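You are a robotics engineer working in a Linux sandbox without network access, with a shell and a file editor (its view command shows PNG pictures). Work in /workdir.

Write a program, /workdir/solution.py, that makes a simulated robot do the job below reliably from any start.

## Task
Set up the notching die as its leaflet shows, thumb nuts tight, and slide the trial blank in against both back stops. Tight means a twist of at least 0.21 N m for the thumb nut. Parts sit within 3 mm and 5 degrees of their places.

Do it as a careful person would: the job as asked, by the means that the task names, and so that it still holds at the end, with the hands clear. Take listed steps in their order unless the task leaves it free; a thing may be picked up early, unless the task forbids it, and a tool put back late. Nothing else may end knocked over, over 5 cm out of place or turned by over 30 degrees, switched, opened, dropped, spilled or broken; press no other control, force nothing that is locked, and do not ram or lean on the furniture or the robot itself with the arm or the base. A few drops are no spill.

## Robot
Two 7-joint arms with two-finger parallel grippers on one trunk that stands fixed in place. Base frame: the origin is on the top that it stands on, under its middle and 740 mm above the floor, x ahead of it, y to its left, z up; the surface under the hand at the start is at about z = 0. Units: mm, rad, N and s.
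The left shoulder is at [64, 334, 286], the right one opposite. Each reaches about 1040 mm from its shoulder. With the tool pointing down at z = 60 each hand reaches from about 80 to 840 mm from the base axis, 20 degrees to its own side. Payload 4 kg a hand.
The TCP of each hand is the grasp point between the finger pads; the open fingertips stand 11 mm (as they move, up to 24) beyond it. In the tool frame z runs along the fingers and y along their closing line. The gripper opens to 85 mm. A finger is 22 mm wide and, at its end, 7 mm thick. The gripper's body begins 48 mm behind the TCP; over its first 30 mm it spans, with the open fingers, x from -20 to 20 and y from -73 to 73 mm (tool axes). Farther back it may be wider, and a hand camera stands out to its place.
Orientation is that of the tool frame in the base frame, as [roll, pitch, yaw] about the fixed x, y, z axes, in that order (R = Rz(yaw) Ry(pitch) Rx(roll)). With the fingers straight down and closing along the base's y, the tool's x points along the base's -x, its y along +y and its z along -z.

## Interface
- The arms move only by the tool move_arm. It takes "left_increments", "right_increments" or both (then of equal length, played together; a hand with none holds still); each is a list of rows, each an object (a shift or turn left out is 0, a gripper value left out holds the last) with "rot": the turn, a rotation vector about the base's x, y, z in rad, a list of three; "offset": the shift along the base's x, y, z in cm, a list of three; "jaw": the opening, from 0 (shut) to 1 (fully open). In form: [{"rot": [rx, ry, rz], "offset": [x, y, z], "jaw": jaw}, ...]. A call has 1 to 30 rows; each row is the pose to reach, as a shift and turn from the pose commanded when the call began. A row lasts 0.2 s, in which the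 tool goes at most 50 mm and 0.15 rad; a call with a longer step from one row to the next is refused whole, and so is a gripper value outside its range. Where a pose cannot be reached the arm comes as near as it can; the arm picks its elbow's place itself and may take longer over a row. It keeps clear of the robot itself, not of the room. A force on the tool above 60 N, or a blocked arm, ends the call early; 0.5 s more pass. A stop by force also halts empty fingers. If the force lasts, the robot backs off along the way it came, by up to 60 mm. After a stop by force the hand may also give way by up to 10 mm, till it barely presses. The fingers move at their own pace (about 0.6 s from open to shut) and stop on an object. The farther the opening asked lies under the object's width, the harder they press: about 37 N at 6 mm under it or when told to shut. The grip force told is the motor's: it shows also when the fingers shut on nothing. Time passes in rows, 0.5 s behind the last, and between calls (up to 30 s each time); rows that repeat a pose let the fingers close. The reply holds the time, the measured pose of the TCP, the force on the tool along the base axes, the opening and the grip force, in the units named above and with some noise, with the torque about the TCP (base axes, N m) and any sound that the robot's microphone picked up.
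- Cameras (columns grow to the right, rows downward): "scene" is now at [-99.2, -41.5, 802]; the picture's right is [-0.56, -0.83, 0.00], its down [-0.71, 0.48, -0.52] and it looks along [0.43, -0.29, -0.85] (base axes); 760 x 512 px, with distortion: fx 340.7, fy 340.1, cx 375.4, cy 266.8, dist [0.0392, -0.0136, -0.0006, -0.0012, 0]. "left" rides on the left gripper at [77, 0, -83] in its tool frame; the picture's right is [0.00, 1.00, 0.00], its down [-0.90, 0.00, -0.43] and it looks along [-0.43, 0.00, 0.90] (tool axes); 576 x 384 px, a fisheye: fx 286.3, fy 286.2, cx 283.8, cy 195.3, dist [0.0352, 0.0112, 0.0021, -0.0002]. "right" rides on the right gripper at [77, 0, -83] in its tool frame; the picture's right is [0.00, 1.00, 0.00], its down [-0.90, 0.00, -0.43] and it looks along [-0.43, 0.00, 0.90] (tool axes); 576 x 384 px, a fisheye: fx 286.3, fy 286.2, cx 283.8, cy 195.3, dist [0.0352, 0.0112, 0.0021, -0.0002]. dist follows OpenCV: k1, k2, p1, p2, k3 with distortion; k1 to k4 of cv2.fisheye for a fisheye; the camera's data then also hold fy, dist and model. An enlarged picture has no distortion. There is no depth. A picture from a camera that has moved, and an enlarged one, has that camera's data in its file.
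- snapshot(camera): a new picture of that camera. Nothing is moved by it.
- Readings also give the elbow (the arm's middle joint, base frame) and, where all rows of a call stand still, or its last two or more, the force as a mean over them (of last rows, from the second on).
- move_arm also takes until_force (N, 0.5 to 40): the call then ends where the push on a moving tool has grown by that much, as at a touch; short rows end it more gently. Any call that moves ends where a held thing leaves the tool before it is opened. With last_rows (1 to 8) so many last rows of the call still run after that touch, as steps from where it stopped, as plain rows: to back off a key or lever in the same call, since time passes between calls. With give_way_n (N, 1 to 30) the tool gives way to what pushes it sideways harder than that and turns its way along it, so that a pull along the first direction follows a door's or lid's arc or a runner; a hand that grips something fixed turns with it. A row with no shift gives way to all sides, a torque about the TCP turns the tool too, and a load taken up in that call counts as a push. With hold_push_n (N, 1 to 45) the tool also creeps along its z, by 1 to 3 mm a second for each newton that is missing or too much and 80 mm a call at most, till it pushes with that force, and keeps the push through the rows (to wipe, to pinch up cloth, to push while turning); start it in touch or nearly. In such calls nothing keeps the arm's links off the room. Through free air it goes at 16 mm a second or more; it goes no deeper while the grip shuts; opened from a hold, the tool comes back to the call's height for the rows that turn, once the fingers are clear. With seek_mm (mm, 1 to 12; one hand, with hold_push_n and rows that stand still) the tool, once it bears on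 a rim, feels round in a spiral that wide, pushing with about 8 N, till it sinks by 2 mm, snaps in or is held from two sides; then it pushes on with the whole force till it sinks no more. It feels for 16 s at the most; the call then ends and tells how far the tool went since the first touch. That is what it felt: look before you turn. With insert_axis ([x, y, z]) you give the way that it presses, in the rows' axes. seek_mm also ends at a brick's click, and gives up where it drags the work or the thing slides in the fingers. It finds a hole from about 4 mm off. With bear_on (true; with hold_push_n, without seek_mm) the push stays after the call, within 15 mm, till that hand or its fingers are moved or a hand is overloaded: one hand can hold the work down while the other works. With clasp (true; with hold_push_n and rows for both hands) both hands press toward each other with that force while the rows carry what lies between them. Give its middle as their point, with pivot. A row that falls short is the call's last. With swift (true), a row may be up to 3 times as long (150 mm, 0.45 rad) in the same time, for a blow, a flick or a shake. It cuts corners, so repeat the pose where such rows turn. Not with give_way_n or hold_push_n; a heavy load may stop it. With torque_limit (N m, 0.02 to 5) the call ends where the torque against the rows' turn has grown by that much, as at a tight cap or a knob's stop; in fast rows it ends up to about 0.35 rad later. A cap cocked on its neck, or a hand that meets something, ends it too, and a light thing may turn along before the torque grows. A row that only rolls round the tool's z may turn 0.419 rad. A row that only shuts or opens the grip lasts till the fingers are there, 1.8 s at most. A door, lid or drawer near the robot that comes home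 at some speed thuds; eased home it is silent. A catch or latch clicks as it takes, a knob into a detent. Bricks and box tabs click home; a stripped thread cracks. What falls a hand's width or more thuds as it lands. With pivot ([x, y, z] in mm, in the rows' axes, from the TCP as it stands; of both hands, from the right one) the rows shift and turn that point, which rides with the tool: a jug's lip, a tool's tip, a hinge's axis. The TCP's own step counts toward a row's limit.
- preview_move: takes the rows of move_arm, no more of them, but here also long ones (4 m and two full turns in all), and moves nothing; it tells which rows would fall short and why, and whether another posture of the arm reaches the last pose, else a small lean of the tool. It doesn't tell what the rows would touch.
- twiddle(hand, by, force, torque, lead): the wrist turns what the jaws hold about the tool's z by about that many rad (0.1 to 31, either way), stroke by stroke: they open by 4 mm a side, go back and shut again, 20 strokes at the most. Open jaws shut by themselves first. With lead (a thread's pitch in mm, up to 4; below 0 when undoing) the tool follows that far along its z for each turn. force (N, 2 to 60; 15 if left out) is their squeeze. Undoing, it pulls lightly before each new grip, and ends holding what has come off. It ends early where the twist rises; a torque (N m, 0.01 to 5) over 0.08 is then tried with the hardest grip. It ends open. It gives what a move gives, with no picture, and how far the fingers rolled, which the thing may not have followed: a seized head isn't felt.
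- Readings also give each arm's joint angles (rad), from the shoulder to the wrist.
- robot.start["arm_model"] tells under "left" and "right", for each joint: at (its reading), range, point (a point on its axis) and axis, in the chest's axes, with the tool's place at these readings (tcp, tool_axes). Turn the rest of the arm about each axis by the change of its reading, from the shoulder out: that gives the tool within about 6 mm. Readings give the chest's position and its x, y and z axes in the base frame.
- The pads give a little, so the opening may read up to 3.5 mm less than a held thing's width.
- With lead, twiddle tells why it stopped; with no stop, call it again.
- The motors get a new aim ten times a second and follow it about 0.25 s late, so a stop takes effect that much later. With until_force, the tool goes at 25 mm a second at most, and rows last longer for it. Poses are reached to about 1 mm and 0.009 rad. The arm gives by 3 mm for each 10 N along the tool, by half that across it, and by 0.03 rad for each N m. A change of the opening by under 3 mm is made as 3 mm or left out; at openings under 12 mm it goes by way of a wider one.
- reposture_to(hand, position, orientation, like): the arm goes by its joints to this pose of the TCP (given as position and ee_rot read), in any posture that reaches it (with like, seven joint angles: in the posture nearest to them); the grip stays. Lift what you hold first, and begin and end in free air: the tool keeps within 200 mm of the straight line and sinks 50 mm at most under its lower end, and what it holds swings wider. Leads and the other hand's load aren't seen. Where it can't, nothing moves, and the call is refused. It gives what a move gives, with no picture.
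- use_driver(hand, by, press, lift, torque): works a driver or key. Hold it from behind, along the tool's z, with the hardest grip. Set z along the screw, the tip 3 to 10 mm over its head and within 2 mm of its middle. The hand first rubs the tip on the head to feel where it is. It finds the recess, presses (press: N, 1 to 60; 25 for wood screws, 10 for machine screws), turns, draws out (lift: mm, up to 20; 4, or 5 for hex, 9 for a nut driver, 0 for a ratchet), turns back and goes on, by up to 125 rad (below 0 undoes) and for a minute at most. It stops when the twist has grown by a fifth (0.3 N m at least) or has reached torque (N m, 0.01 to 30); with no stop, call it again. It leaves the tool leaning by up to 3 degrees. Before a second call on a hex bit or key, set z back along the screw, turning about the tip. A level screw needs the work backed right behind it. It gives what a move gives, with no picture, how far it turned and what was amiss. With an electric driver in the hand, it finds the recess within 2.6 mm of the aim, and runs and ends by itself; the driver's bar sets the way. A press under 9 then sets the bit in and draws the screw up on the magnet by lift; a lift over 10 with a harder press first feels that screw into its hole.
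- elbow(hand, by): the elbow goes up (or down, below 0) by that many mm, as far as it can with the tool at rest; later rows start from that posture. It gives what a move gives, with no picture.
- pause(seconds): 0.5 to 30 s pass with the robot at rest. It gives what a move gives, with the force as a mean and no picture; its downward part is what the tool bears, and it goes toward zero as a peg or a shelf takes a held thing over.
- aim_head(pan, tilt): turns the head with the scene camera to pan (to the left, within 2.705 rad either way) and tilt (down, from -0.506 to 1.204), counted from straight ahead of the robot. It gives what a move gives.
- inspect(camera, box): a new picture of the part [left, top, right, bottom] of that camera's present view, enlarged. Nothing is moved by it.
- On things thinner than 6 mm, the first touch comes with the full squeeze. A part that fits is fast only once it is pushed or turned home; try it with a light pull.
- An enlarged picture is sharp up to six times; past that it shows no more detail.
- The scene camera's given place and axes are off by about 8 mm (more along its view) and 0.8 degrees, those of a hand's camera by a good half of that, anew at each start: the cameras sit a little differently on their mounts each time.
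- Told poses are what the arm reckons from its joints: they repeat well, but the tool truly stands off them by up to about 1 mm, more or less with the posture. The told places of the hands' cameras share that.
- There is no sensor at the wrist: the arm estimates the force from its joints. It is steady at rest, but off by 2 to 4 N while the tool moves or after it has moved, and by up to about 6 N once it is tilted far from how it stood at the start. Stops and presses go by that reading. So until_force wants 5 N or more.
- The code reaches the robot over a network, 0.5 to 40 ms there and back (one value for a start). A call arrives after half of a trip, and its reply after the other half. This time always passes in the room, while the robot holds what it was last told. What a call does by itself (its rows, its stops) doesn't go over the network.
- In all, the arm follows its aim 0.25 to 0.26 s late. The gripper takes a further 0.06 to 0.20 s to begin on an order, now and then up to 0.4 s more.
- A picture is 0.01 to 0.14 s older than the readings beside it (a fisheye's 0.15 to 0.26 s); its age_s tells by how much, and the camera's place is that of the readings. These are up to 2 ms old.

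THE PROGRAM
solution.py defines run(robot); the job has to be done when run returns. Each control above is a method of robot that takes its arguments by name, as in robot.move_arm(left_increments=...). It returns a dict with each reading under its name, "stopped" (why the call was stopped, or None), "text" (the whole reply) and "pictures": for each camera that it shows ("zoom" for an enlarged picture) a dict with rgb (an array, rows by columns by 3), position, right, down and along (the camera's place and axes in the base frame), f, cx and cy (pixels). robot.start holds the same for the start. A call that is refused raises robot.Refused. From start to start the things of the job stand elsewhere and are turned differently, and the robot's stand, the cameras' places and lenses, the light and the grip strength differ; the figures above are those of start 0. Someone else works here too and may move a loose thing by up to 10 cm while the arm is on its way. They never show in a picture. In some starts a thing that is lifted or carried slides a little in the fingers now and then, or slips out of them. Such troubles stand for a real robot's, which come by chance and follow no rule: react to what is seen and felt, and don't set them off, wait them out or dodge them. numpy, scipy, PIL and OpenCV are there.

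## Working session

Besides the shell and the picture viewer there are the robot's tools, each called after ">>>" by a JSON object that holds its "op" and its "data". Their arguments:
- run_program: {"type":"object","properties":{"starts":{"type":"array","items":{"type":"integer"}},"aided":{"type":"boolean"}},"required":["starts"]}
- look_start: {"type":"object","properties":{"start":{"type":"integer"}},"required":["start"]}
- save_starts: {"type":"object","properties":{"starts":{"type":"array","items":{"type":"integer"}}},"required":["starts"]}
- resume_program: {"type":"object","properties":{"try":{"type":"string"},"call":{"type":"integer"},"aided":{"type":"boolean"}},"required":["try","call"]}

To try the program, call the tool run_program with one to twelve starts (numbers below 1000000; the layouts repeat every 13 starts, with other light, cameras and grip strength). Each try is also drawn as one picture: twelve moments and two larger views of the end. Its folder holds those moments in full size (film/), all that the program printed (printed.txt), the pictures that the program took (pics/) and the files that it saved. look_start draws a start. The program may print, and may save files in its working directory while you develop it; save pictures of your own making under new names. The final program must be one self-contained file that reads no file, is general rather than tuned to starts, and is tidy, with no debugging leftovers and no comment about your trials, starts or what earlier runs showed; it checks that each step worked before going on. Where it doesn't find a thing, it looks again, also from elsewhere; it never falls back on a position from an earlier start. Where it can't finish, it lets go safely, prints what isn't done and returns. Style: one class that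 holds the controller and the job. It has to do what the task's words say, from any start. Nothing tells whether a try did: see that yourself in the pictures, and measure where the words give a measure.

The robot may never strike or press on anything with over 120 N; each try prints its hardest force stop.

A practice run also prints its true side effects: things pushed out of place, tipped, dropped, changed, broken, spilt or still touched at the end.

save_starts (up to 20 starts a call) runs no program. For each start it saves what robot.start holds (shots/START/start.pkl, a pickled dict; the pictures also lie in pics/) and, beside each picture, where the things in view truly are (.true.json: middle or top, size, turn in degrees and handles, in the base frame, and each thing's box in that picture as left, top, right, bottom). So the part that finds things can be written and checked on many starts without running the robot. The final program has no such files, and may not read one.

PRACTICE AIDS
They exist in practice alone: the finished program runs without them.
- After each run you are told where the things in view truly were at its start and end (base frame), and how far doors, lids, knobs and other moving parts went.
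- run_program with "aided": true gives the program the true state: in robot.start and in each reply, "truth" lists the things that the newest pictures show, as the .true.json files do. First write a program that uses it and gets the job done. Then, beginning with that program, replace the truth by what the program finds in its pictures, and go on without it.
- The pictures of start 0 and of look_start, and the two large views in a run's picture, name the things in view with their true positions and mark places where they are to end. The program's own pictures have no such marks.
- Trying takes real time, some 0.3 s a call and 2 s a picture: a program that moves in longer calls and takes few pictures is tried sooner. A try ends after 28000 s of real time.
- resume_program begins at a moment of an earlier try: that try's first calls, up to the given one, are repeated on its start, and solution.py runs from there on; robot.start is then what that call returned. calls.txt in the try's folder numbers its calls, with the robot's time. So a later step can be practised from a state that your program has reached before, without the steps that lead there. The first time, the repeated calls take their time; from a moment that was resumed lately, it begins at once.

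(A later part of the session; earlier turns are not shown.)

```bash
cd /workdir; cat dev/p3_cls.py
```

```text
# ---------------------------------------------------------------------------- controller and job

AIR = 16.0
STRIDE = np.array([1, 1, 1, 1, 1, 1, 0.5])
ROUNDS, TRIES = 40, 10
AWKWARD = 9.0
DRAG_FORCE = 28
TWIST, TIGHT = 0.35, 0.26
PLACES = np.array([(-200, -330), (120, -330), (120, 0), (120, 330), (-200, 330), (-200, 0)])
MOUNT_ERROR = np.array([4, 4, 7, 0.007, 0.007, 0.007])
DIE_BODIES = len(SHAPES["die"].bodies)
LEAFLET_WIDTH, WORK_WIDTH = 420, 1240


def loose_thing(kind, pose, match, doubt):
    """A part as it was sighted; failed lists the tool poses in which it was tried before."""
    return SimpleNamespace(kind=kind, pose=pose, match=match, doubt=doubt, loose=True, failed=[])


def tried(thing, tool):
    """How often a thing was reached for in about this way."""
    return sum(sum(np.divide(apart(tool, failed), (15, 0.25))) < 1 for failed in thing.failed)


class DieSetter:
    """Finds the die and its parts and puts them together, with whichever arm suits each step.

    A step that did not work raises RuntimeError and is tried again; LookupError ends the job.
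    """

    def __init__(self, robot):
        self.robot, self.readings = robot, dict(robot.start)
        chest, axes = np.array(self.readings["chest position"]), np.array(self.readings["chest axes"])
        self.shoulder = {}
        for hand in HANDS:
            foot, hinge = self.readings["arm_model"][hand]["point"][:2]
            self.shoulder[hand] = chest + np.array([foot[0], foot[1], hinge[2]]) @ axes
        self.mishaps = (RuntimeError, robot.Refused)
        self.mount = {}
        self.offset = {hand: np.zeros(3) for hand in HANDS}
        self.refused = {hand: [] for hand in HANDS}
        self.dead_ends = {hand: [] for hand in HANDS}
        self.active = None
        self.die = None
        self.things = []
        self.mistakes = []
        self.last_seen = {}
        self.fallen = set()
        self.eyes = []
        self.load = None
        self.stand = None
        self.fed = False
        self.undone = [f"setting the {kind}s" for kind in STEPS] + ["tightening the nuts", "sliding the blank in"]
        self.mat = np.zeros(GRID.shape[:2], bool)
        self.stuff = np.zeros(GRID.shape[:2], bool)
        self.barred = np.zeros(GRID.shape[:2], bool)
        self.map_obstacles()

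    # ------------------------------------------------------------------ readings and plain moves

    def command(self, control, **arguments):
        """Calls one of the robot's controls; returns why it was stopped, or None."""
        self.readings.update(getattr(self.robot, control)(**arguments))
        stopped = self.readings["stopped"]
        if self.load and ("left the tool" in (stopped or "") or not self.holding(self.load)):
            raise RuntimeError(f"the {self.load.thing.kind} slipped")
        return stopped

    def tool(self, hand):
        spin = Rotation.from_euler("xyz", self.readings[f"{hand}_ee_rot"]).as_rotvec()
        return shift(*(self.readings[f"{hand}_position"] + self.offset[hand])) @ turn(spin)

    def joints(self, hand):
        return SIGNS[hand] * self.readings[f"{hand}_joint angles"]

    def opening(self, hand):
        return int(np.clip(round(self.readings[f"{hand}_opening"]), 0, OPEN))

    def carries(self, hand):
        return self.load is not None and self.load.hand == hand

    def nearer_hand(self, pose=None):
        """The hand whose arm stands nearer to a pose, by default to the die."""
        place = (self.die if pose is None else pose)[:3, 3]
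        return min(HANDS, key=lambda hand: np.linalg.norm(self.shoulder[hand] - place))

    def rows(self, hand, poses, opening=None):
        start, rows = self.tool(hand), []
        for pose in poses:
            vector = difference(start, pose)
            rows.append({"offset": (vector[:3] / 10).tolist(), "rot": vector[3:].tolist()})
            if opening is not None:
                rows[-1]["jaw"] = float(opening / OPEN)
        return {f"{hand}_increments": rows}

    def follow(self, hand, poses, step=48.0, rest=0, opening=None, **options):
        """Leads the tool through poses, at most step mm a row; returns why it was stopped."""
        poses = list(poses) + [poses[-1]] * rest
        while poses:
            path = [self.tool(hand)]
            for pose in poses:
                start, vector = path[-1], difference(path[-1], pose)
                length, angle = apart(start, pose)
                count = int(max(length / step, angle / 0.14)) + 1
                path += [advanced(start, vector * k / count) for k in range(1, count + 1)]
            stopped = self.command("move_arm", **self.rows(hand, path[1:22], opening), **options)
            if stopped:
                return stopped
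            if apart(self.tool(hand), path[:22][-1])[0] > 25:
                return "the arm fell short"
            poses = path[22:]
        return None

    def move(self, hand, *poses, **options):
        """Like follow, for free air, where nothing may stop the tool.

        Rows count from the commanded pose, which lies beyond the tool's while that presses on
        something. What is left over from such a start is made up for.
        """
        stopped = self.follow(hand, poses, **options)
        if not stopped and apart(self.tool(hand), poses[-1])[0] > 2.5:
            stopped = self.follow(hand, poses[-1:], **options)
        length, angle = apart(self.tool(hand), poses[-1])
        if stopped or length > 4 or angle > 0.05:
            raise RuntimeError(f"the {hand} hand did not get through: {stopped or 'it fell short'}")

    def meets(self, hand, goal, step, force=9):
        """Feels its way to a pose; tells whether it met something. As friction can feign a touch, it has to repeat."""
        places = [np.full(3, np.inf)]
        while self.follow(hand, [goal], step=step, rest=1, until_force=force):
            places.append(self.tool(hand)[:3, 3])
            if np.linalg.norm(places[-1] - places[-2]) < 3 or len(places) > 4:
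                return apart(self.tool(hand), goal)[0] > 1.5
        return False

    def reposture(self, hand, joints):
        """Goes to a posture by the joints; returns False if the robot refuses to."""
        tool = forward(self.shoulder[hand], joints)[2]
        angles = Rotation.from_matrix(tool[:3, :3]).as_euler("xyz")
        try:
            stopped = self.command("reposture_to", hand=hand, position=(tool[:3, 3] - self.offset[hand]).tolist(),
                                   orientation=angles.tolist(), like=(SIGNS[hand] * joints).tolist())
        except self.robot.Refused:
            return False
        if stopped:
            raise RuntimeError(f"the {hand} arm did not get through: {stopped}")
        return True

    # ------------------------------------------------------------------ keeping clear

    def map_obstacles(self):
        """Reads from the bench map its near edge, the wall, and distances from clutter, bulky things and leaflets."""
        x, middle = GRID[..., 0], 330 if self.die is None else self.die[0, 3]
        unknown = ~largest(broad(self.mat | footprint(self.bodies(), 12), 26))
        self.leaflets = np.logical_or.accumulate(broad(unknown & (x > middle + 110), 56), axis=0) | self.barred
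        bulky = broad(unknown & (x > middle - 100), 56)
        fall = self.mat[:-5].mean(1) - self.mat[5:].mean(1)
        self.wall = max(middle + 340, x[(fall * (x[5:, 0] > middle + 340)).argmax(), 0])
        self.edge = x[2 + (fall * (x[5:, 0] < 0)).argmin(), 0]
        self.barriers = [(distance_to(self.stuff & (x > self.edge + 12)) - CELL / 2, HOLDER_TOP, 0),
                         (distance_to(bulky), 110, 0), (distance_to(self.leaflets) - 10, 275, 0.3)]

    def bar_leaflets(self):
        """Notes for good where the leaflets stand, since their print may pass for the mat in a close picture."""
        x, y = (GRID - self.die[:2, 3]).transpose(2, 0, 1)
        depth = (self.leaflets & (x < 340) & (abs(y) < LEAFLET_WIDTH)).mean(0)
        middle = y[0, ndimage.uniform_filter1d(depth, int(LEAFLET_WIDTH / CELL)).argmax()]
        filled = ndimage.maximum_filter1d(self.leaflets, int(200 / CELL), axis=1)
        self.barred = filled & (abs(y - middle) < LEAFLET_WIDTH / 2) | self.leaflets & (abs(y) > WORK_WIDTH / 2 - 100)
        self.things = [thing for thing in self.things if self.in_bounds(thing.pose)]
        self.map_obstacles()

    def in_bounds(self, pose):
        """Whether a part of the job could lie there."""
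        return abs(pose[1, 3] - self.die[1, 3]) < WORK_WIDTH / 2 and not self.barred[cells(pose[:3, 3])]

    def bodies(self, without=None):
        """The solid bodies of the die and of all known things that are not in a hand."""
        found = [] if self.die is None else placed(SHAPES["die"].bodies, self.die)
        for thing in self.things:
            if thing is not without and not (self.load and thing is self.load.thing):
                found += placed(SHAPES[thing.kind].bodies, thing.pose)
        return found

    def canopies(self, without):
        """The pose of the blank while it overhangs its stand, so that nothing can be lifted from under it."""
        return [blank.pose for blank in self.loose("blank")
                if on_stand(blank.pose) and blank is not without and not (self.load and blank is self.load.thing)]

    def surroundings(self, hand, without=None, other=None):
        """What an arm has to keep clear of. The other arm is in a given posture, holds something, or is parked."""
        mate, bodies = HANDS[hand == "left"], self.bodies(without)
        for pose in self.canopies(without):
            bodies.append(prism(moved(pose, SHAPES["blank"].bodies[0].corners)[:, :2], 0, STAND_TOP))
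        if other is None and self.carries(mate):
            other = self.joints(mate)
            bodies += placed(SHAPES[self.load.thing.kind].bodies, self.tool(mate) @ inverse(self.load.grip))
        joints = self.parked(mate) if other is None else other
        tool = forward(self.shoulder[mate], joints)[2]
        robot = TRUNK + links(self.shoulder[mate], joints)
        robot.append((moved(tool, (20, 0, -110)), moved(tool, (0, 0, -50)), 85))
        return SimpleNamespace(bodies=bodies, robot=robot)

    def room(self, hand, joints, around, opening, load=None, floor=None):
        """The least gap that a posture leaves, less a reserve for the arm and for the robot itself.

        load holds points of a carried thing in the tool frame; floor is the height to stay above.
        """
        tool = forward(self.shoulder[hand], joints)[2]
        column, upper, fore, wrist = links(self.shoulder[hand], joints)
        local = gripper(opening).points[::1 if floor is None else 3]
        local = local if load is None else np.vstack([local, load])
        arm = np.vstack([np.linspace(start, end, 8) for start, end, _ in (fore, wrist)])
        points = np.vstack([moved(tool, local), arm])
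        radii = np.r_[np.zeros(len(local)), np.full(len(arm), fore[2])]
        gaps = np.maximum(points[:, 2], self.edge - points[:, 0])
        gaps[:len(local)] += np.where(local[:, 2] < -30, -3, 99)
        if floor is not None:
            gaps = np.minimum(gaps, points[:, 2] - floor)
        gaps = np.minimum(gaps, self.wall - 10 - points[:, 0])
        for distance, height, lean in self.barriers:
            beside = distance[cells(points - lean * points[:, 2:] * X)]
            gaps = np.minimum(gaps, np.maximum(beside, points[:, 2] - height))
        low, high = points.min(0), points.max(0)
        for body in around.bodies:
            if np.linalg.norm(body.middle.clip(low, high) - body.middle) < body.reach + 75:
                gaps = np.minimum(gaps, (points @ body.planes[:, :3].T + body.planes[:, 3]).max(1))
        gaps[len(local):] -= 10
        for start, end, radius in around.robot + [column]:
            gaps = np.minimum(gaps, segment_distance(points, start, end) - radius - 12)
        own = np.r_[:len(local), len(local) + 10:len(points)]
        gaps[own] = np.minimum(gaps[own], segment_distance(points[own], *upper[:2]) - upper[2] - 12)
        return (gaps - radii).min()

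    def nearest(self, hand, tool, joints):
        """The posture for a tool pose that lies nearest to a given one, or None if it is far."""
        options = postures(self.shoulder[hand], tool)
        best = min(options, key=lambda q: np.linalg.norm(q - joints), default=None)
        return best if best is not None and abs(best - joints).max() < 1.2 else None

    def route(self, hand, start, goal, around, opening, load, effort=1500):
        """Postures that lead to a goal through free air when the joints go straight between them, or None."""
        def room(joints):
            return self.room(hand, joints, around, opening, load, floor=30)

        def free(joints):
            return (excess(joints, 0.03) <= excess(start, 0.03)
                    and all(abs(joints - q).max() > 0.2 for q in self.refused[hand])
                    and room(joints) >= min(air, *(gap - 2 + air * np.linalg.norm(joints - q) for q, gap in ends)))

        ends, air, hints = [(joints, room(joints)) for joints in (start, goal)], AIR, []
        for joints in (start, goal):
            lifted = joints
            for rise in (60, 140, 220, 300):
                lifted = self.nearest(hand, shift(z=rise) @ forward(self.shoulder[hand], joints)[2], lifted)
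                if lifted is None:
                    break
                hints.append(lifted)
            for lean, bend in ((0.1, 1.6), (-0.3, 1.75)):
                hints += [np.r_[joints[0], lean, 0, bend, wrist] for wrist in
                          (joints[4:], *((0, np.pi - lean - bend, roll) for roll in (start[6], goal[6])))]
        chain = shortest([start, goal] + list(filter(free, hints)), free)
        for air in (AIR, AIR / 2):
            chain = chain or explored(start, goal, hints, free, effort // 2)
        return chain

    def access(self, hand, joints, around, opening, load):
        """A cost for the way from a posture out to the parked one; infinite if none is found."""
        outside = np.r_[self.parked(hand)[:6], joints[6]]
        for cost, effort in ((0, 0), (2.5, 300)):
            if self.route(hand, joints, outside, around, opening, load, effort):
                return cost
        return np.inf

    def travel(self, hand, goal, opening=None):
        """Takes an arm to a posture through free air, once the other arm is out of the way."""
        if not self.carries(HANDS[hand == "left"]):
            self.park(HANDS[hand == "left"])
        self.go(hand, goal, opening)

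    def go(self, hand, goal, opening=None):
        """Takes an arm to a posture, by another way wherever the robot refuses one."""
        mate, self.active = HANDS[hand == "left"], hand
        load = cargo(self.load.thing.kind, self.load.grip) if self.carries(hand) else None
        around = self.surroundings(hand, other=None if self.carries(mate) else self.joints(mate))
< truncated lines 288-699 >
...led.append(tool)
                self.move(hand, lifted @ shift(z=-20), rest=2)
                views.append(self.look(hand, centre(kind, thing.pose), half + 20))
            pose, share = align(views, kind, thing.pose, spread, self.bodies(thing))
            if near and share < 0.75:
                pose, share = align(views[1:], kind, thing.pose, spread, self.bodies(thing))
            if share < 0.55:
                self.move(hand, hover)
                self.dismiss(thing)
                return False
            thing.pose = pose
            length, angle = misplaced(kind, pose, planned)
            if not near and (length > np.clip(plan.gap - 1.5, 1.2, 3) or angle > 0.06):
                return False
        tool, drawn, lifted, hover = thing.pose @ inverse(planned) @ plan.path
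        self.move(hand, lifted)
        if not any(self.meets(hand, goal, 3.5) for goal in (drawn, tool) if apart(self.tool(hand), goal)[0] > 1.5):
            self.set_jaws(hand, 0)
        grip = inverse(thing.pose) @ self.tool(hand)
        load = SimpleNamespace(thing=thing, hand=hand, width=plan.width, grip=grip, first_grip=grip)
        if not self.holding(load):
            self.set_jaws(hand, plan.opening)
            self.move(hand, shift(*drawn[:2, 3] - self.tool(hand)[:2, 3]) @ self.tool(hand), lifted, hover, step=15)
            raise RuntimeError(f"the {kind} was not gripped")
        self.load = load
        if self.follow(hand, [drawn, lifted], step=5, until_force=25):
            self.follow(hand, [drawn], step=5, until_force=12)
            self.let_go(70)
            raise RuntimeError(f"the {kind} is caught under something")
        self.mat |= footprint(placed(SHAPES[kind].bodies, thing.pose), 0) & ~self.stuff
        self.move(hand, hover, step=25)
        return True

    def set_aside(self, spots):
        """Sets the load down on the bench, at one of some spots."""
        load, hand = self.load, self.load.hand
        plan = self.plan_put(hand, load.thing.kind, load.grip, load.width, spots, self.surroundings(hand))
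        if plan is None:
            raise RuntimeError(f"there is no place to set the {load.thing.kind} down")
        self.travel(hand, plan.joints)
        tool = seating(load.thing.kind, plan.seat, load.grip, load.width)
        self.move(hand, shift(z=plan.rise) @ tool, step=20)
        self.follow(hand, [shift(z=-1) @ tool], step=3, rest=1, until_force=8)
        self.let_go(60)

    def slides(self, thing):
        """Paths on which a thing can slide over free bench, each with its cost, the easiest first."""
        free = (self.free_bench(thing) > 0) | footprint(placed(SHAPES[thing.kind].bodies, thing.pose), 3)
        for pose in self.canopies(thing):
            stands = [body for end in (STAND, STAND @ shift(-2 * STAND[0, 3])) for body in
                      placed(SHAPES["stand"].bodies, pose @ end)]
            free |= footprint(placed(SHAPES["blank"].bodies, pose), 9) & ~footprint(stands, 0)
        room = leeway(thing.kind, thing.pose, free)
        total, previous = sliding(room, thing.pose)
        away = np.linalg.norm(COARSE - thing.pose[:2, 3], axis=2)
        goals = (np.indices(room.shape) % np.where(away < 60, 2, 4) == 0).all(0) & (away > 9) & (away < 280)
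        for goal in sorted(np.flatnonzero(goals & (room > 3)), key=lambda cell: total[cell]):
            way = trail(previous, goal)
            if room.flat[way].min() > -5:
                yield total[goal] / 40, shifts(way, thing.pose)

    def plan_drag(self, thing):
        """The best way to slide a thing, with the fingertips on its top, to where it can be pinched."""
        kind, around, presses, best = thing.kind, {hand: self.surroundings(hand, thing) for hand in HANDS}, [], None
        for (cost, tool, opening), hand in product(pressings(kind, thing.pose), self.mount):
            stations = [(shift(z=20) @ tool @ shift(z=-80), opening, None), (shift(z=12) @ tool, opening, None),
                        (tool, opening, None)]
            way = len(presses) < 40 and self.way(hand, stations, around[hand])
            if way:
                presses.append((cost + way.cost, hand, stations, way.joints))
        presses = sorted(presses, key=lambda press: press[0])[:12]
        for cost, path in self.slides(thing) if presses else ():
            if best and cost + presses[0][0] > best.cost:
                break
            cost += self.pinching_cost(kind, shift(*path[-1]) @ thing.pose, around)
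            for effort, hand, stations, joints in presses:
                total = cost + effort
                if total >= (best.cost if best else np.inf):
                    break
                (hover, opening, _), _, (tool, _, _) = stations
                along = [(shift(*point) @ tool, opening, None) for point in path]
                if self.way(hand, stations + along + [(shift(*path[-1]) @ hover, opening, None)], around[hand]):
                    best = SimpleNamespace(cost=total, hand=hand, joints=joints, tool=tool, opening=opening, path=path)
        return best

    def pinching_cost(self, kind, pose, around):
        """How hard it would be to take a thing if it lay in some pose, and so that it can then be righted."""
        tilts = TILTS[[0, 3, 4]] if pose[2, 2] > 0.7 else TILTS[5:]
        for tilt, hand in product(tilts, self.mount):
            useful = [grasp for grasp in grasps(kind, pose, [tilt]) if grasp[1][2, 2] < -0.5 or not lying(pose)]
            for cost, grip, width in useful[:2]:
                lifted, opening = shift(z=30) @ pose @ grip, int(width + 18)
                stations = [(tool, opening, cargo(kind, grip)) for tool in (lifted @ shift(z=-85), lifted)]
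                way = self.way(hand, stations + [(pose @ grip, opening, None)], around[hand])
                if way:
                    return 2 * cost + 1.5 * way.cost
        return np.inf

    def drag(self, thing, plan):
        hand, planned = plan.hand, thing.pose
        self.travel(hand, plan.joints, plan.opening)
        hover = self.tool(hand)
        self.take_in(self.look(hand, centre(thing.kind, planned), 160))
        if not self.knows(thing) or misplaced(thing.kind, thing.pose, planned)[0] > 6:
            return
        self.move(hand, shift(z=12) @ plan.tool, step=20)
        stopped = self.follow(hand, [shift(z=-6) @ plan.tool], step=3, until_force=6)
        start = self.tool(hand)
        if stopped:
            self.follow(hand, 6 * [start] + [shift(*point) @ start for point in plan.path], rest=1,
                        step=3 + np.linalg.norm(plan.path[-1]) / 50, hold_push_n=DRAG_FORCE, insert_axis=[0, 0, -1])
        slid = shift(*(self.tool(hand) - start)[:2, 3])
        self.follow(hand, [shift(z=15) @ self.tool(hand)], step=5)
        thing.pose, thing.doubt = slid @ planned, np.inf
        self.move(hand, slid @ hover, step=20, rest=2)
        self.take_in(self.look(hand, centre(thing.kind, thing.pose), 160))

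    def bring_out(self, thing):
        """Looks closer at a thing that cannot be taken for its seat and, if that is all, moves it."""
        if thing.doubt > 330:
            self.survey(2 * [thing.pose[:2, 3]], 260, thing.kind)
            thing.doubt = min(thing.doubt, 330)
            return
        if thing.kind == "insert" and lying(thing.pose):
            around = {hand: self.surroundings(hand, thing) for hand in HANDS}
            either_face = thing.pose, thing.pose @ shift(z=SHAPES["insert"].size[2]) @ turn(X, np.pi)
            thing.pose = min(either_face, key=lambda pose: self.pinching_cost("insert", pose, around))
        spots = self.free_spots(thing)
        plan = self.plan_pick(thing, spots)
        slidable = thing.kind != "stop" or lying(thing.pose)
        slide = slidable and (plan is None or plan.cost > AWKWARD) and self.plan_drag(thing)
        if slide:
            return self.drag(thing, slide)
        if plan:
            return self.pick(plan) and self.set_aside(spots)
        self.dismiss(thing)
        raise RuntimeError(f"the {thing.kind} cannot be reached")

    def let_go(self, rise):
        """Opens the fingers, notes where that leaves the load, and lifts the hand away."""
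        load, self.load = self.load, None
        load.thing.pose, load.thing.doubt = self.tool(load.hand) @ inverse(load.grip), np.inf
        self.set_jaws(load.hand, min(load.width + 9, OPEN))
        self.move(load.hand, shift(z=rise) @ self.tool(load.hand), step=15, rest=2)

    def see_load(self, view):
        """Measures how the load sits between the fingers; unless it has slid, starting from how it was taken."""
        load = self.load
        tool = self.tool(load.hand)
        pads, taken = tool @ shift(z=fingertip(load.width) - 6), tool @ inverse(load.first_grip)
        near, far = (align([view], load.thing.kind, taken, spread, frame=pads)
                     for spread in ((1.5, 0.5, 1.5, 0.008, 0.03, 0.008), (6, 1.2, 6, 0.008, 0.12, 0.008)))
        pose, share = far if far[1] > near[1] + 0.08 else near
        if share < 0.55:
            raise RuntimeError(f"the {load.thing.kind} is not seen in the fingers")
        load.grip = inverse(pose) @ tool
        if max(np.divide(apart(pose, taken), (2, 0.03))) > 1:
            load.first_grip = load.grip
        return pose

    def see_die(self, view, screens=()):
        """The die's pose as one picture has it, so that the camera's errors cancel out."""
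        screens = self.bodies()[DIE_BODIES:] + list(screens)
        die, share = align([view], "die", self.die, (1, 1, 1, 0, 0, 0.004), screens)
        return die if share > 0.6 else self.die

    def line_up(self, seat, heights):
        """Holds the load over a seat on the die, measuring both in one picture; returns the seat as seen."""
        load, kind = self.load, self.load.thing.kind
        local = inverse(self.die) @ seat
        for number, rise in enumerate(heights + 3 * heights[-1:]):
            self.move(load.hand, shift(z=rise) @ seat @ load.grip, step=20, rest=2)
            view = self.look(load.hand, moved(seat, (0, 0, rise - 10)), max(SHAPES[kind].size[0] / 2 + 25, 75))
            held = self.see_load(view)
            seat = self.see_die(view, placed(SHAPES[kind].bodies, held)) @ local
            length, angle = misplaced(kind, held, shift(0, 0, held[2, 3] - seat[2, 3]) @ seat)
            if angle > 0.25:
                raise RuntimeError(f"the {kind} has turned in the fingers")
            if number >= len(heights) - 1 and length < 0.6 and angle < 0.02:
                break
        return seat

    def put(self, seats):
        """Sets the load on one of the seats and checks it there; returns that seat's number."""
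        load, kind, hand = self.load, self.load.thing.kind, self.load.hand
        plan = self.plan_put(hand, kind, load.grip, load.width, seats, self.surroundings(hand))
        if plan is None:
            raise RuntimeError(f"the {kind} cannot be set down as it is held")
        self.travel(hand, plan.joints)
        heights = [plan.rise + 35, plan.rise]
        for attempt in range(3):
            seat = self.line_up(plan.seat, heights[attempt > 0:])
            tool = seating(kind, seat, load.grip, load.width)
            self.follow(hand, [shift(z=-0.8) @ tool], step=2.5, rest=1, until_force=10 + 3 * attempt)
            if attempt and self.tool(hand)[2, 3] > tool[2, 3] + 2.5:
                self.follow(hand, [self.tool(hand)], rest=2, hold_push_n=12, seek_mm=3, insert_axis=[0, 0, -1])
            *aside, short = difference(tool, self.tool(hand))[:3]
            if short < 2.5 and np.hypot(*aside) < 5:
                break
            self.move(hand, shift(z=plan.rise - short) @ self.tool(hand), step=6)
        else:
            raise RuntimeError(f"the {kind} does not go onto its seat")
        self.let_go(plan.rise + 25)
        view = self.look(hand, centre(kind, plan.seat), max(SHAPES[kind].size.max() / 2 + 30, 75))
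        if not self.seated(load.thing, plan.seat, view):
            raise RuntimeError(f"the {kind} does not sit on its seat")
        return plan.index

    def seated(self, thing, seat, view=None):
        """Whether pictures show a thing on its seat; if it is not even near, it counts as lost.

        A stop that is cocked in its hole can look right from one side, so it has to be seen from two.
        """
        kind, eyes, wanted = thing.kind, [], 1 + (thing.kind == "stop")
        spread = (1, 1, 1.5, 0.015, 0.015, 0 if kind in ROUND else 3 / SHAPES[kind].size.max())
        for _ in range(wanted + 1):
            view = view or self.look_from_afar(centre(kind, seat), 190, 105, eyes)
            die = self.see_die(view)
            pose, share = align([view], kind, die @ inverse(self.die) @ seat, spread, self.bodies(thing))
            thing.pose = self.die @ inverse(die) @ pose
            length, angle = misplaced(kind, thing.pose, seat)
            wanted -= share > 0.6 and length < 2.5 and angle < 0.05
            if not wanted:
                thing.loose = False
                return True
            eyes, view = eyes + [view.eye], None
        if share < 0.6:
            self.lose(thing)
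        return False

    def tighten(self, nut):
        """Turns a thumb nut down until its twist rises, and checks that it has come down."""
        hand, width = self.active, SHAPES["nut"].size[1]
        around = self.surroundings(hand, nut)
        for _ in range(3):
            spot = shift(*nut.pose[:2, 3], max(nut.pose[2, 3], STRIPPER_TOP + 3) + 3 + fingertip(width))
            tool = spot @ turn(Z, heading(spot[:3, 3] - self.shoulder[hand])) @ DOWN
            way = self.way(hand, [(shift(z=60) @ tool, 44, None), (tool, 44, None)], around)
            if way is None:
                raise RuntimeError("the nut cannot be reached from above")
            self.travel(hand, way.joints, 44)
            nut.pose = align([self.look(hand, centre("nut", nut.pose), 50)], "nut", nut.pose,
                             (1, 1, 0.5, 0, 0, 0), around.bodies)[0]
            tool[:2, 3] = nut.pose[:2, 3]
            self.move(hand, shift(z=25) @ tool)
            self.follow(hand, [tool], step=4, until_force=10)
            for _ in range(6):
                stopped = self.command("twiddle", hand=hand, by=31, force=15, torque=TWIST, lead=1.25) or ""
                if stopped:
                    break
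            slipped_at = re.search(r"about ([\d.]+) N m", stopped)
            tight = float(slipped_at[1]) > TIGHT if slipped_at else "twist" in stopped
            self.move(hand, shift(z=60) @ self.tool(hand), step=15, rest=2)
            view = self.look(hand, centre("nut", nut.pose), 50)
            down = shift(*nut.pose[:2, 3], STRIPPER_TOP + 2)
            nut.pose, share = align([view], "nut", down, (0.4, 0.4, 3, 0, 0, 0), around.bodies)
            if tight and share > 0.5 and nut.pose[2, 3] < STRIPPER_TOP + 3.5:
                return True
        raise RuntimeError("the nut does not come tight")
```

```bash
cd /workdir; sed -n 286,505p dev/p3_cls.py
```

```text
        load = cargo(self.load.thing.kind, self.load.grip) if self.carries(hand) else None
        around = self.surroundings(hand, other=None if self.carries(mate) else self.joints(mate))
        self.refused[hand].clear()
        for stride in (1.3, 0.5, 0.5, 0.3, 0.3):
            route = self.route(hand, self.joints(hand), goal, around, self.opening(hand), load)
            if route is None:
                break
            steps = [joints for start, end in zip(route, route[1:]) for joints in
                     np.linspace(start, end, int((abs(end - start) * STRIDE).max() / stride) + 2)[1:]]
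            refused = next((joints for joints in steps if not self.reposture(hand, joints)), None)
            if refused is None or abs(self.joints(hand) - goal).max() < 0.35:
                return self.move(hand, forward(self.shoulder[hand], goal)[2], rest=1, opening=opening)
            if stride < 1 and min(abs(refused - end).max() for end in (goal, self.joints(hand))) > 0.25:
                self.refused[hand].append(refused)
        self.dead_ends[hand].append(goal)
        raise RuntimeError(f"the {hand} arm finds no free way")

    def shunned(self, hand, joints):
        """A cost for postures like those to which no way was found before."""
        return 3 * sum(abs(joints - end).max() < 0.4 for end in self.dead_ends[hand])

    def parked(self, hand):
        """The posture of an arm that is turned aside, high above the bench."""
        side = np.sign(self.shoulder[hand][1])
        return np.array([1.65 * side, 0.08, 0, 1.64, 0, 1.42, self.joints(hand)[6].clip(-2.5, 2.5)])

    def park(self, hand):
        if abs(self.joints(hand) - self.parked(hand)).max() > 0.25:
            self.go(hand, self.parked(hand))

    # ------------------------------------------------------------------ looking

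    def picture(self, camera, box):
        self.command("inspect", camera=camera, box=[int(edge) for edge in box])
        view = make_view(self.readings["pictures"]["zoom"], self.mount.get(camera, np.eye(4)))
        robot = TRUNK[:3] + [link for hand in HANDS for link in links(self.shoulder[hand], self.joints(hand))
                             [:2 if hand == camera else 4]]
        view.screens = [rod(start, end, radius + 8) for start, end, radius in robot]
        for hand in HANDS:
            if hand == camera:
                tool = view.told @ inverse(CAMERA)
                self.offset[hand] = tool[:3, 3] - self.readings[f"{hand}_position"]
            view.screens += placed(gripper(self.opening(hand)).bodies, self.tool(hand))
        return view

    def look(self, hand, point, half):
        """An enlarged picture from a hand's camera of what lies within half mm of a point."""
        lens = self.robot.start["pictures"][hand]
        size = np.array(lens["rgb"].shape[1::-1])
        local = moved(inverse(self.tool(hand) @ CAMERA @ self.mount.get(hand, np.eye(4))), point)
        aside = np.hypot(*local[:2]) + 1e-6
        centre = (lens["cx"], lens["cy"]) + lens["f"] * np.arctan2(aside, local[2]) * local[:2] / aside
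        reach = min(lens["f"] * np.arctan(half / np.linalg.norm(local)), size[1] / 2)
        centre = centre.clip(reach, size - reach)
        return self.picture(hand, np.r_[centre - reach, centre + reach])

    def look_from_afar(self, point, distance, half, earlier=(), hands=None):
        """Takes a hand to where it has a clear view of a point, unlike the earlier views, and looks."""
        options = []
        for hand, yaw, tilt in product(hands or self.mount, YAWS, (0, 0.3, -0.3, 0.6)):
            upright = turn(Z, yaw) @ turn(Y, tilt) @ DOWN
            sight = moved(upright @ CAMERA @ turn(X, 0.2), (0, 0, distance))
            tool = shift(*(point - sight)) @ upright
            for joints in postures(self.shoulder[hand], tool, [0])[:1]:
                alike = [apart(eye, tool @ CAMERA) for eye in earlier]
                cost = (0.3 * np.linalg.norm(joints - self.joints(hand)) + strain(joints) + abs(tilt)
                        + 2 * (hand != self.active) + self.shunned(hand, joints)
                        + sum(4 * np.exp(-(length / 400) ** 2 - (angle / 1.1) ** 2) for length, angle in alike))
                options.append((cost, hand, joints, moved(tool, CAMERA[:3, 3])))
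        ring = point + np.c_[circle(0, 0, half / 2, 8), np.zeros(8)]
        robot = [rod(*link) for hand in HANDS for link in
                 links(self.shoulder[hand], self.joints(hand))[:4 if self.carries(hand) else 1]]
        robot += [rod(*part) for part in TRUNK[:3]]
        options.sort(key=lambda option: option[0] + 3 * hidden(ring, option[3], robot, 0).mean())
        for _, hand, joints, _ in options:
            if self.room(hand, joints, self.surroundings(hand), int(OPEN), floor=30) > AIR:
                self.travel(hand, joints, OPEN)
                return self.look(hand, point, half)
        raise RuntimeError("no hand can get a view of the place")

    def find_die(self):
        """Finds the die with the head's camera and makes sure of it with a hand's."""
        height, width = self.robot.start["pictures"]["scene"]["rgb"].shape[:2]
        for pan in (None, 0.0, -0.8, 0.8):
            if pan is not None:
                for hand in HANDS:
                    self.park(hand)
                self.command("aim_head", pan=pan, tilt=1.0)
                self.command("pause", seconds=0.5)
            view = self.picture("scene", (0, 0, width, height))
            shown = ~silhouette(view, view.screens, 0)
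            for pose in patches(view, "die", colours(view, shown), shown, 0.28)[:2]:
                if self.calibrate(self.nearer_hand(pose), pose):
                    return True
        raise RuntimeError("the die was not found")

    def calibrate(self, hand, rough):
        """Measures the die and how a hand's camera is mounted, from three sides."""
        earlier, views, poses = [], [], []
        for side in (0, 1, -1, 0, 1, -1):
            distance, half = (310, 240) if side else (420, 330)
            view = self.look_from_afar(moved(rough, (0, 95 * side, SHOE_TOP)), distance, half, earlier, [hand])
            earlier.append(view.eye)
            shown = ~silhouette(view, view.screens, 4)
            found = patches(view, "die", colours(view, shown), shown, 0.45)
            if not found and not views:
                return False
            if found:
                pose, share = align([view], "die", found[0], (5, 5, 3, 0.01, 0.01, 0.04))
                rough = pose if share > 0.7 or not views else rough
                if share > 0.7:
                    views.append(view)
                    poses.append(pose)
            if len(views) == 3:
                break
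        if len(views) < 3:
            return False
        self.fit_mount(hand, views, poses, rough if self.die is None else self.die)
        for view in views:
            view.eye = view.told @ self.mount[hand]
            self.take_in(view)
        return True

    def fit_mount(self, hand, views, dies, known):
        """Finds the camera's mount and the die's pose that best explain where pictures show the die and the fingers."""
        def miss(view, kind, seen, pose, mount):
            points = SHAPES[kind].edges[::5, :3]
            expected = view.eye @ inverse(view.told @ mount) @ pose
            pixels = project(view, moved(expected, points)) - project(view, moved(seen, points))
            return pixels.ravel() / np.sqrt(len(points))

        def misfit(values):
            mount, die = nudge(values[:6]), shift(*values[6:8]) @ turn(Z, values[8])
            kept = (values[6:] - first[6:]) * (30, 30, 9000) * (self.die is not None)
            return np.concatenate([3 * miss(view, "die", seen, die, mount) for view, seen in zip(views, dies)]
                                  + [miss(view, "fingers", seen, tool, mount) for view, seen, tool in fingers]
                                  + [values[:6] / MOUNT_ERROR, kept])

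        fingers = []
        for view in views:
            tool, bare = view.told @ inverse(CAMERA), SimpleNamespace(**{**vars(view), "screens": []})
            seen, share = align([bare], "fingers", tool, (5, 5, 9, 0, 0, 0), frame=view.told @ shift(z=120))
            if share > 0.75:
                fingers.append((view, seen, tool))
        first = np.r_[np.zeros(6), known[:2, 3], heading(known[:3, 0])]
        fit = least_squares(misfit, first, x_scale="jac")
        self.mount[hand] = nudge(fit.x[:6])
        self.die = shift(*fit.x[6:8]) @ turn(Z, fit.x[8])

    def take_in(self, view):
        """Brings the list of loose things and the bench map up to date with a picture."""
        fixed = placed(SHAPES["die"].bodies, self.die)
        for thing in self.things:
            if not thing.loose:
                fixed += placed(SHAPES[thing.kind].bodies, thing.pose)
        shown = ~silhouette(view, view.screens, 4) & ~silhouette(view, fixed, 2)
        if shown.mean() < 0.05:
            return
        layers = colours(view, shown)
        seen = overhead(view, shown, 0) > 0.99
        green = seen & (overhead(view, layers["mat"], 0) > 0.5)
        mat = broad(green, 10)
        for thing in [thing for thing in self.things if thing.loose]:
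            form, eye = SHAPES[thing.kind], view.eye[:3, 3]
            rays = moved(thing.pose, 0.4 * form.middle + 0.6 * form.edges[:, :3]) - eye
            if mat[cells(eye - rays * eye[2] / np.minimum(rays[:, 2:], -1))].mean() > 0.85:
                self.forget(thing)
        for kind, pose, match in sightings(view, layers, shown, fixed, self.fallen):
            self.note(kind, pose, match, apart(view.eye, pose)[0])
        for thing in self.loose("stop"):
            if seen[cells(thing.pose[:3, 3])] and hollow(view, centre("stop", thing.pose)):
                self.dismiss(thing)
        explained = overhead(view, silhouette(view, self.bodies(), 5), 0) > 0
        self.mat |= mat
        self.stuff |= broad(seen & ~green & ~explained, 6)
        self.stuff &= ~self.mat & ~footprint(self.bodies(), 4)
        self.map_obstacles()

    def knows(self, thing):
        return any(thing is other for other in self.things)

    def forget(self, thing):
        self.things = [other for other in self.things if other is not thing]
        self.last_seen[thing.kind] = thing.pose[:2, 3]

    def lose(self, thing):
        """Notes that a thing has fallen, and may now lie anyhow."""
        self.forget(thing)
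        self.fallen.add(thing.kind)

    def dismiss(self, thing):
        """Strikes off something that was taken for a part by mistake."""
        self.things = [other for other in self.things if other is not thing]
        self.mistakes.append((thing.kind, thing.pose))

    def note(self, kind, pose, match, distance):
        """Lists a sighted thing, unless something at its place was seen better before."""
        doubt = distance / match ** 2
        if not self.in_bounds(pose):
            return
        rivals = [thing for thing in self.things if thing.loose and overlap(thing.kind, thing.pose, kind, pose)]
        if any(overlap(*mistake, kind, pose) for mistake in self.mistakes if distance > 300):
            return
        for thing in rivals:
            unmoved = np.linalg.norm(centre(thing.kind, thing.pose) - centre(kind, pose)) < 12
            if thing.doubt < doubt and (unmoved or thing.kind != kind):
                return
        same = next((thing for thing in rivals if thing.kind == kind), None)
        for thing in rivals:
            if thing is not same:
                self.forget(thing)
        if same is None:
            self.things.append(loose_thing(kind, pose, match, doubt))
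            return
        reversed_ = kind in ("gauge", "blank") and pose[:3, 0] @ same.pose[:3, 0] < 0
        same.pose, same.doubt, same.match = pose @ turn(Z, np.pi * reversed_), doubt, match

    def survey(self, places, distance, kind=None, wanted=99):
        """Looks at places on the bench, from new sides if a kind is sought, till enough of it is known."""
        views = []
```

```bash
cd /workdir; sed -n 505,702p dev/p3_cls.py
```

```text
        views = []
        for x, y in places:
            if len(self.loose(kind)) < wanted:
                earlier = self.eyes if kind else ()
                views.append(self.look_from_afar(np.array([x, y, 0]), distance, 300, earlier))
                self.eyes.append(views[-1].eye)
                self.take_in(views[-1])
        return views

    def seek(self, kind, place, views):
        """Lists a fallen part near a place that leans on something or lies on it, if several pictures agree."""
        def vacant(pose):
            return all(np.linalg.norm(centre(kind, pose) - centre(kind, thing.pose)) > 10
                       for thing in self.things if thing.kind == kind)

        bodies = self.bodies()
        painted = [(body, "yellow" if body.middle[2] < SHOE_TOP else "pale") for body in bodies[:DIE_BODIES]]
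        painted += [(body, LOOKS[thing.kind].colour) for thing in self.things if thing.kind in LOOKS
                    for body in placed(SHAPES[thing.kind].bodies, thing.pose)]
        points = np.moveaxis(np.mgrid[-240:240:VOXEL, -240:240:VOXEL, 0:150:VOXEL], 0, -1) + (*place, 0)
        votes = np.mean([sample(oddities(view, kind, painted), project(view, points.reshape(len(points), -1, 3)))
                         for view in views], axis=0).reshape(points.shape[:3]) - 2 * self.barred[cells(points)].T
        heights = np.max([footprint([body], 0) * body.corners[:, 2].max() for body in bodies if body.reach > 25], 0)
        poses = fallen_poses(kind, points, votes, heights) + fallen_poses(kind, points, votes, 0 * heights)[:12]
        seats = filter(vacant, (self.die @ seat for seat in STEPS.get(kind, [])))
        poses += [shift(z=rise) @ seat for seat, rise in product(seats, (6, 18))]
        fits = [refined(views, kind, pose, bodies) for pose in poses]
        fits = [(pose, share) for pose, share in fits if share > 0.75 and vacant(pose)]
        if fits:
            pose, share = max(fits, key=lambda fit: fit[1])
            self.things.append(loose_thing(kind, pose, share, 200))

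    def loose(self, kind):
        """The loose things of a kind, the surest first."""
        return sorted((thing for thing in self.things if thing.loose and thing.kind == kind),
                      key=lambda thing: -thing.match)

    def find(self, kind, wanted=1):
        """The loose things of a kind. Looks round the place where one went missing, and all over if none is known."""
        if kind in self.last_seen:
            self.search(kind, self.last_seen.pop(kind), min(wanted, len(self.loose(kind)) + 1))
        for places, distance in ((PLACES, 400), (0.6 * PLACES, 330), (1.4 * PLACES, 400), (0.8 * PLACES[::-1], 330)):
            self.survey(self.die[:2, 3] + places, distance, kind, 1)
            if not self.loose(kind):
                self.mistakes.clear()
                self.fallen.add(kind)
                self.search(kind, self.die[:2, 3], 1)
        if not self.loose(kind):
            raise LookupError(f"no {kind} was found")
        return self.loose(kind)

    def search(self, kind, place, wanted):
        views = self.survey(3 * [place], 340, kind, wanted)
        if len(self.loose(kind)) < wanted and kind in self.fallen:
            self.seek(kind, place, views)

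    def free_bench(self, thing):
        """The distance of each cell of the bench map from all that is neither bare mat nor that thing."""
        own = footprint(placed(SHAPES[thing.kind].bodies, thing.pose), 14) & ~self.stuff
        gaps = ~broad(~(self.mat | own), 8)
        return distance_to(~gaps | self.stuff | footprint(self.bodies(thing), 0))

    def free_spots(self, thing):
        """Poses in which a thing could rest nearby with room all round; tumbled only if it can then be righted."""
        kind, around = thing.kind, {hand: self.surroundings(hand, thing) for hand in HANDS}
        room = self.free_bench(thing) > SHAPES[kind].size.max() / 2 + 35
        room &= (GRID[..., 0] > (100 if self.load else 230)) & (abs(GRID[..., 1] - self.die[1, 3]) < 420)
        if self.load:
            room &= abs(np.linalg.norm(GRID - self.shoulder[self.load.hand][:2], axis=2) - 460) < 180
        for tool in thing.failed:
            room &= np.linalg.norm(GRID - tool[:2, 3], axis=2) > 60
        away, places = np.linalg.norm(GRID - thing.pose[:2, 3], axis=2), []
        while room.any() and len(places) < 6:
            places.append(shift(*GRID[room][away[room].argmin()]))
            room &= np.linalg.norm(GRID - places[-1][:2, 3], axis=2) > 90
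        spots = [place @ turn(Z, yaw) for place, yaw in product(places, YAWS[::3])]
        for rest in TUMBLED.get(kind, []):
            if rest[2, 2] > thing.pose[2, 2] - 0.5 and (kind in ROUND or on_end(rest) <= on_end(thing.pose)):
                yaws = YAWS[::2] if lying(rest) else [0]
                poses = [place @ turn(Z, yaw) @ rest for place, yaw in product(places, yaws)]
                costs = np.array([self.pinching_cost(kind, pose, around) for pose in poses])
                spots += [poses[k] for k in costs.argsort()[:8] if costs[k] < costs.min() + 1]
        return spots

    # ------------------------------------------------------------------ planning

    def way(self, hand, stations, around):
        """Cost and first posture of a short way through stations (tool pose, opening, load), or None."""
        for last in postures(self.shoulder[hand], stations[-1][0])[:3]:
            joints, least, effort = last, np.inf, strain(last)
            for tool, opening, load in reversed(stations):
                joints = self.nearest(hand, tool, joints)
                least = -1 if joints is None else min(least, self.room(hand, joints, around, opening, load))
                if least < 0.8:
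                    break
            else:
                cost = (effort + strain(joints)) / 3 + 2 * max(0, 1 - least / 9) + self.shunned(hand, joints)
                return SimpleNamespace(cost=cost, joints=joints, last=last, gap=least)
        return None

    def plan_put(self, hand, kind, grip, width, seats, around):
        """The best way to set a held thing on one of the seats, or None."""
        best = None
        for index, seat, tool in placings(kind, grip, width, seats):
            cost = np.arccos(-tool[2, 2].clip(-1, 1)) ** 2 + 6 * (1 - seat[2, 2])
            if best and cost > best.cost:
                continue
            rise = FREE_ABOVE[kind] + 6 - seat[2, 3] if on_die(seat) else 20
            opening = int(width + 8)
            stations = [(shift(z=rise + 45) @ tool, opening, cargo(kind, grip)),
                        (shift(z=rise) @ tool, opening, None), (shift(z=rise / 2) @ tool, opening, None),
                        (tool, opening, None)]
            way = self.way(hand, stations, around)
            if way:
                way.cost += cost + 0.1 * abs(way.joints[6])
                if best is None or way.cost < best.cost:
                    best = SimpleNamespace(**vars(way), index=index, seat=seat, rise=rise)
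        return best

    def ways_out(self, thing, tool):
        """Paths, each with its cost, on which a tool can take a thing up; the empty tool comes the same way.

        A thing that lies by the shoe or by the blank may first have to be drawn out sideways.
        """
        outline = moved(thing.pose, SHAPES[thing.kind].edges[:, :3])
        covers = [(pose, (75, 108)) for pose in self.canopies(thing)] + [(self.die, (120, 175))]
        near = [pose for pose, half in covers if (abs(moved(inverse(pose), outline)[:, :2]) < half).all(1).any()]
        low = outline[:, 2].min()
        rise = 20 + (30 * bool(near) if low < 20 else max(0, STUD_TOP - 14 - low))
        outward = tool[:2, 0] / np.linalg.norm(tool[:2, 0])
        outward *= np.sign(outward @ (thing.pose - (near or [self.die])[0])[:2, 3])
        for length in (0, 14, 30, 55) if near and low < 20 else (0,):
            drawn = shift(*(length * outward), 0.8 * (length > 0)) @ tool
            lifted = shift(z=rise) @ drawn
            yield length / 60, [tool, drawn, lifted, lifted @ shift(z=-85)]

    def plan_pick(self, thing, seats):
        """The best way to take a thing so that it can be set on one of the seats, or None."""
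        best, kind, puts = None, thing.kind, {}
        around = {hand: self.surroundings(hand, thing) for hand in HANDS}
        for (cost, grip, width), hand in product(grasps(kind, thing.pose), self.mount):
            tool, load, ways = thing.pose @ grip, cargo(kind, grip), []
            cost += 1.2 * (hand != self.active) + 3 * tried(thing, tool)
            limit, shut = best.cost if best else np.inf, (tool, int(width), None)
            if cost >= limit or not next(placings(kind, grip, width, seats), None):
                continue
            if not self.way(hand, [(tool, int(width + 8), None), shut], around[hand]):
                continue
            for (effort, path), (extra, spare) in product(self.ways_out(thing, tool), ((0, 18), (0.7, 8))):
                if cost + effort + extra >= min([limit] + [way.cost for way in ways]):
                    continue
                (_, drawn, lifted, hover), opening = path, int(width + spare)
                aloft = [hover, lifted @ shift(z=-40), lifted @ shift(z=-15), lifted]
                aloft += [] if on_die(thing.pose) else [(lifted + drawn) / 2]
                way = self.way(hand, [(pose, opening, load) for pose in aloft]
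                               + [(drawn, opening, None), (tool, opening, None), shut], around[hand])
                if way:
                    way.cost += cost + effort + extra + 3 * max(0, 1 - way.gap / 4)
                    ways.append(SimpleNamespace(**vars(way), thing=thing, hand=hand, grip=grip, width=width,
                                                opening=opening, path=path))
            way = min(ways, key=lambda way: way.cost, default=None)
            if way is None or way.cost >= limit:
                continue
            key = hand, *(inverse(grip)[:, 2:] if kind in ROUND else grip).round(2).flat
            if key not in puts:
                puts[key] = self.plan_put(hand, kind, grip, width, seats, around[hand])
            way.cost += (puts[key].cost if puts[key] else np.inf) + 0.08 * abs(way.joints - self.joints(hand)).max()
            best = way if way.cost < limit else best
        return best

    # ------------------------------------------------------------------ taking and setting down

    def set_jaws(self, hand, opening):
        self.follow(hand, [self.tool(hand)], opening=opening)

    def holding(self, load):
        opening, force = self.readings[f"{load.hand}_opening"], self.readings[f"{load.hand}_grasp_force"]
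        return max(0.35, load.width - 4.5) < opening < load.width + 2.5 and force > 10

    def pick(self, plan):
        """Takes a thing as planned. Returns False, with nothing touched, if it lies otherwise."""
        thing, hand, kind = plan.thing, plan.hand, plan.thing.kind
        self.travel(hand, plan.joints, plan.opening)
        planned, half = thing.pose, SHAPES[kind].size.max() / 2
        views = [self.look(hand, centre(kind, thing.pose), half + 85)]
        self.take_in(views[0])
        if not self.knows(thing):
            return False
        tip = (on_die(planned) or abs(planned[2, :3]).max() < 0.999) / half
        spin = 3 / half * (kind not in ROUND or lying(planned))
        spread = (2, 2, 2.5 if kind == "stop" or tip else 0.5, tip, tip, spin)
        for near in (False, True):
            tool, drawn, lifted, hover = thing.pose @ inverse(planned) @ plan.path
            if near:
                thing.failed.append(tool)
                self.move(hand, lifted @ shift(z=-20), rest=2)
                views.append(self.look(hand, centre(kind, thing.pose), half + 20))
            pose, share = align(views, kind, thing.pose, spread, self.bodies(thing))
```

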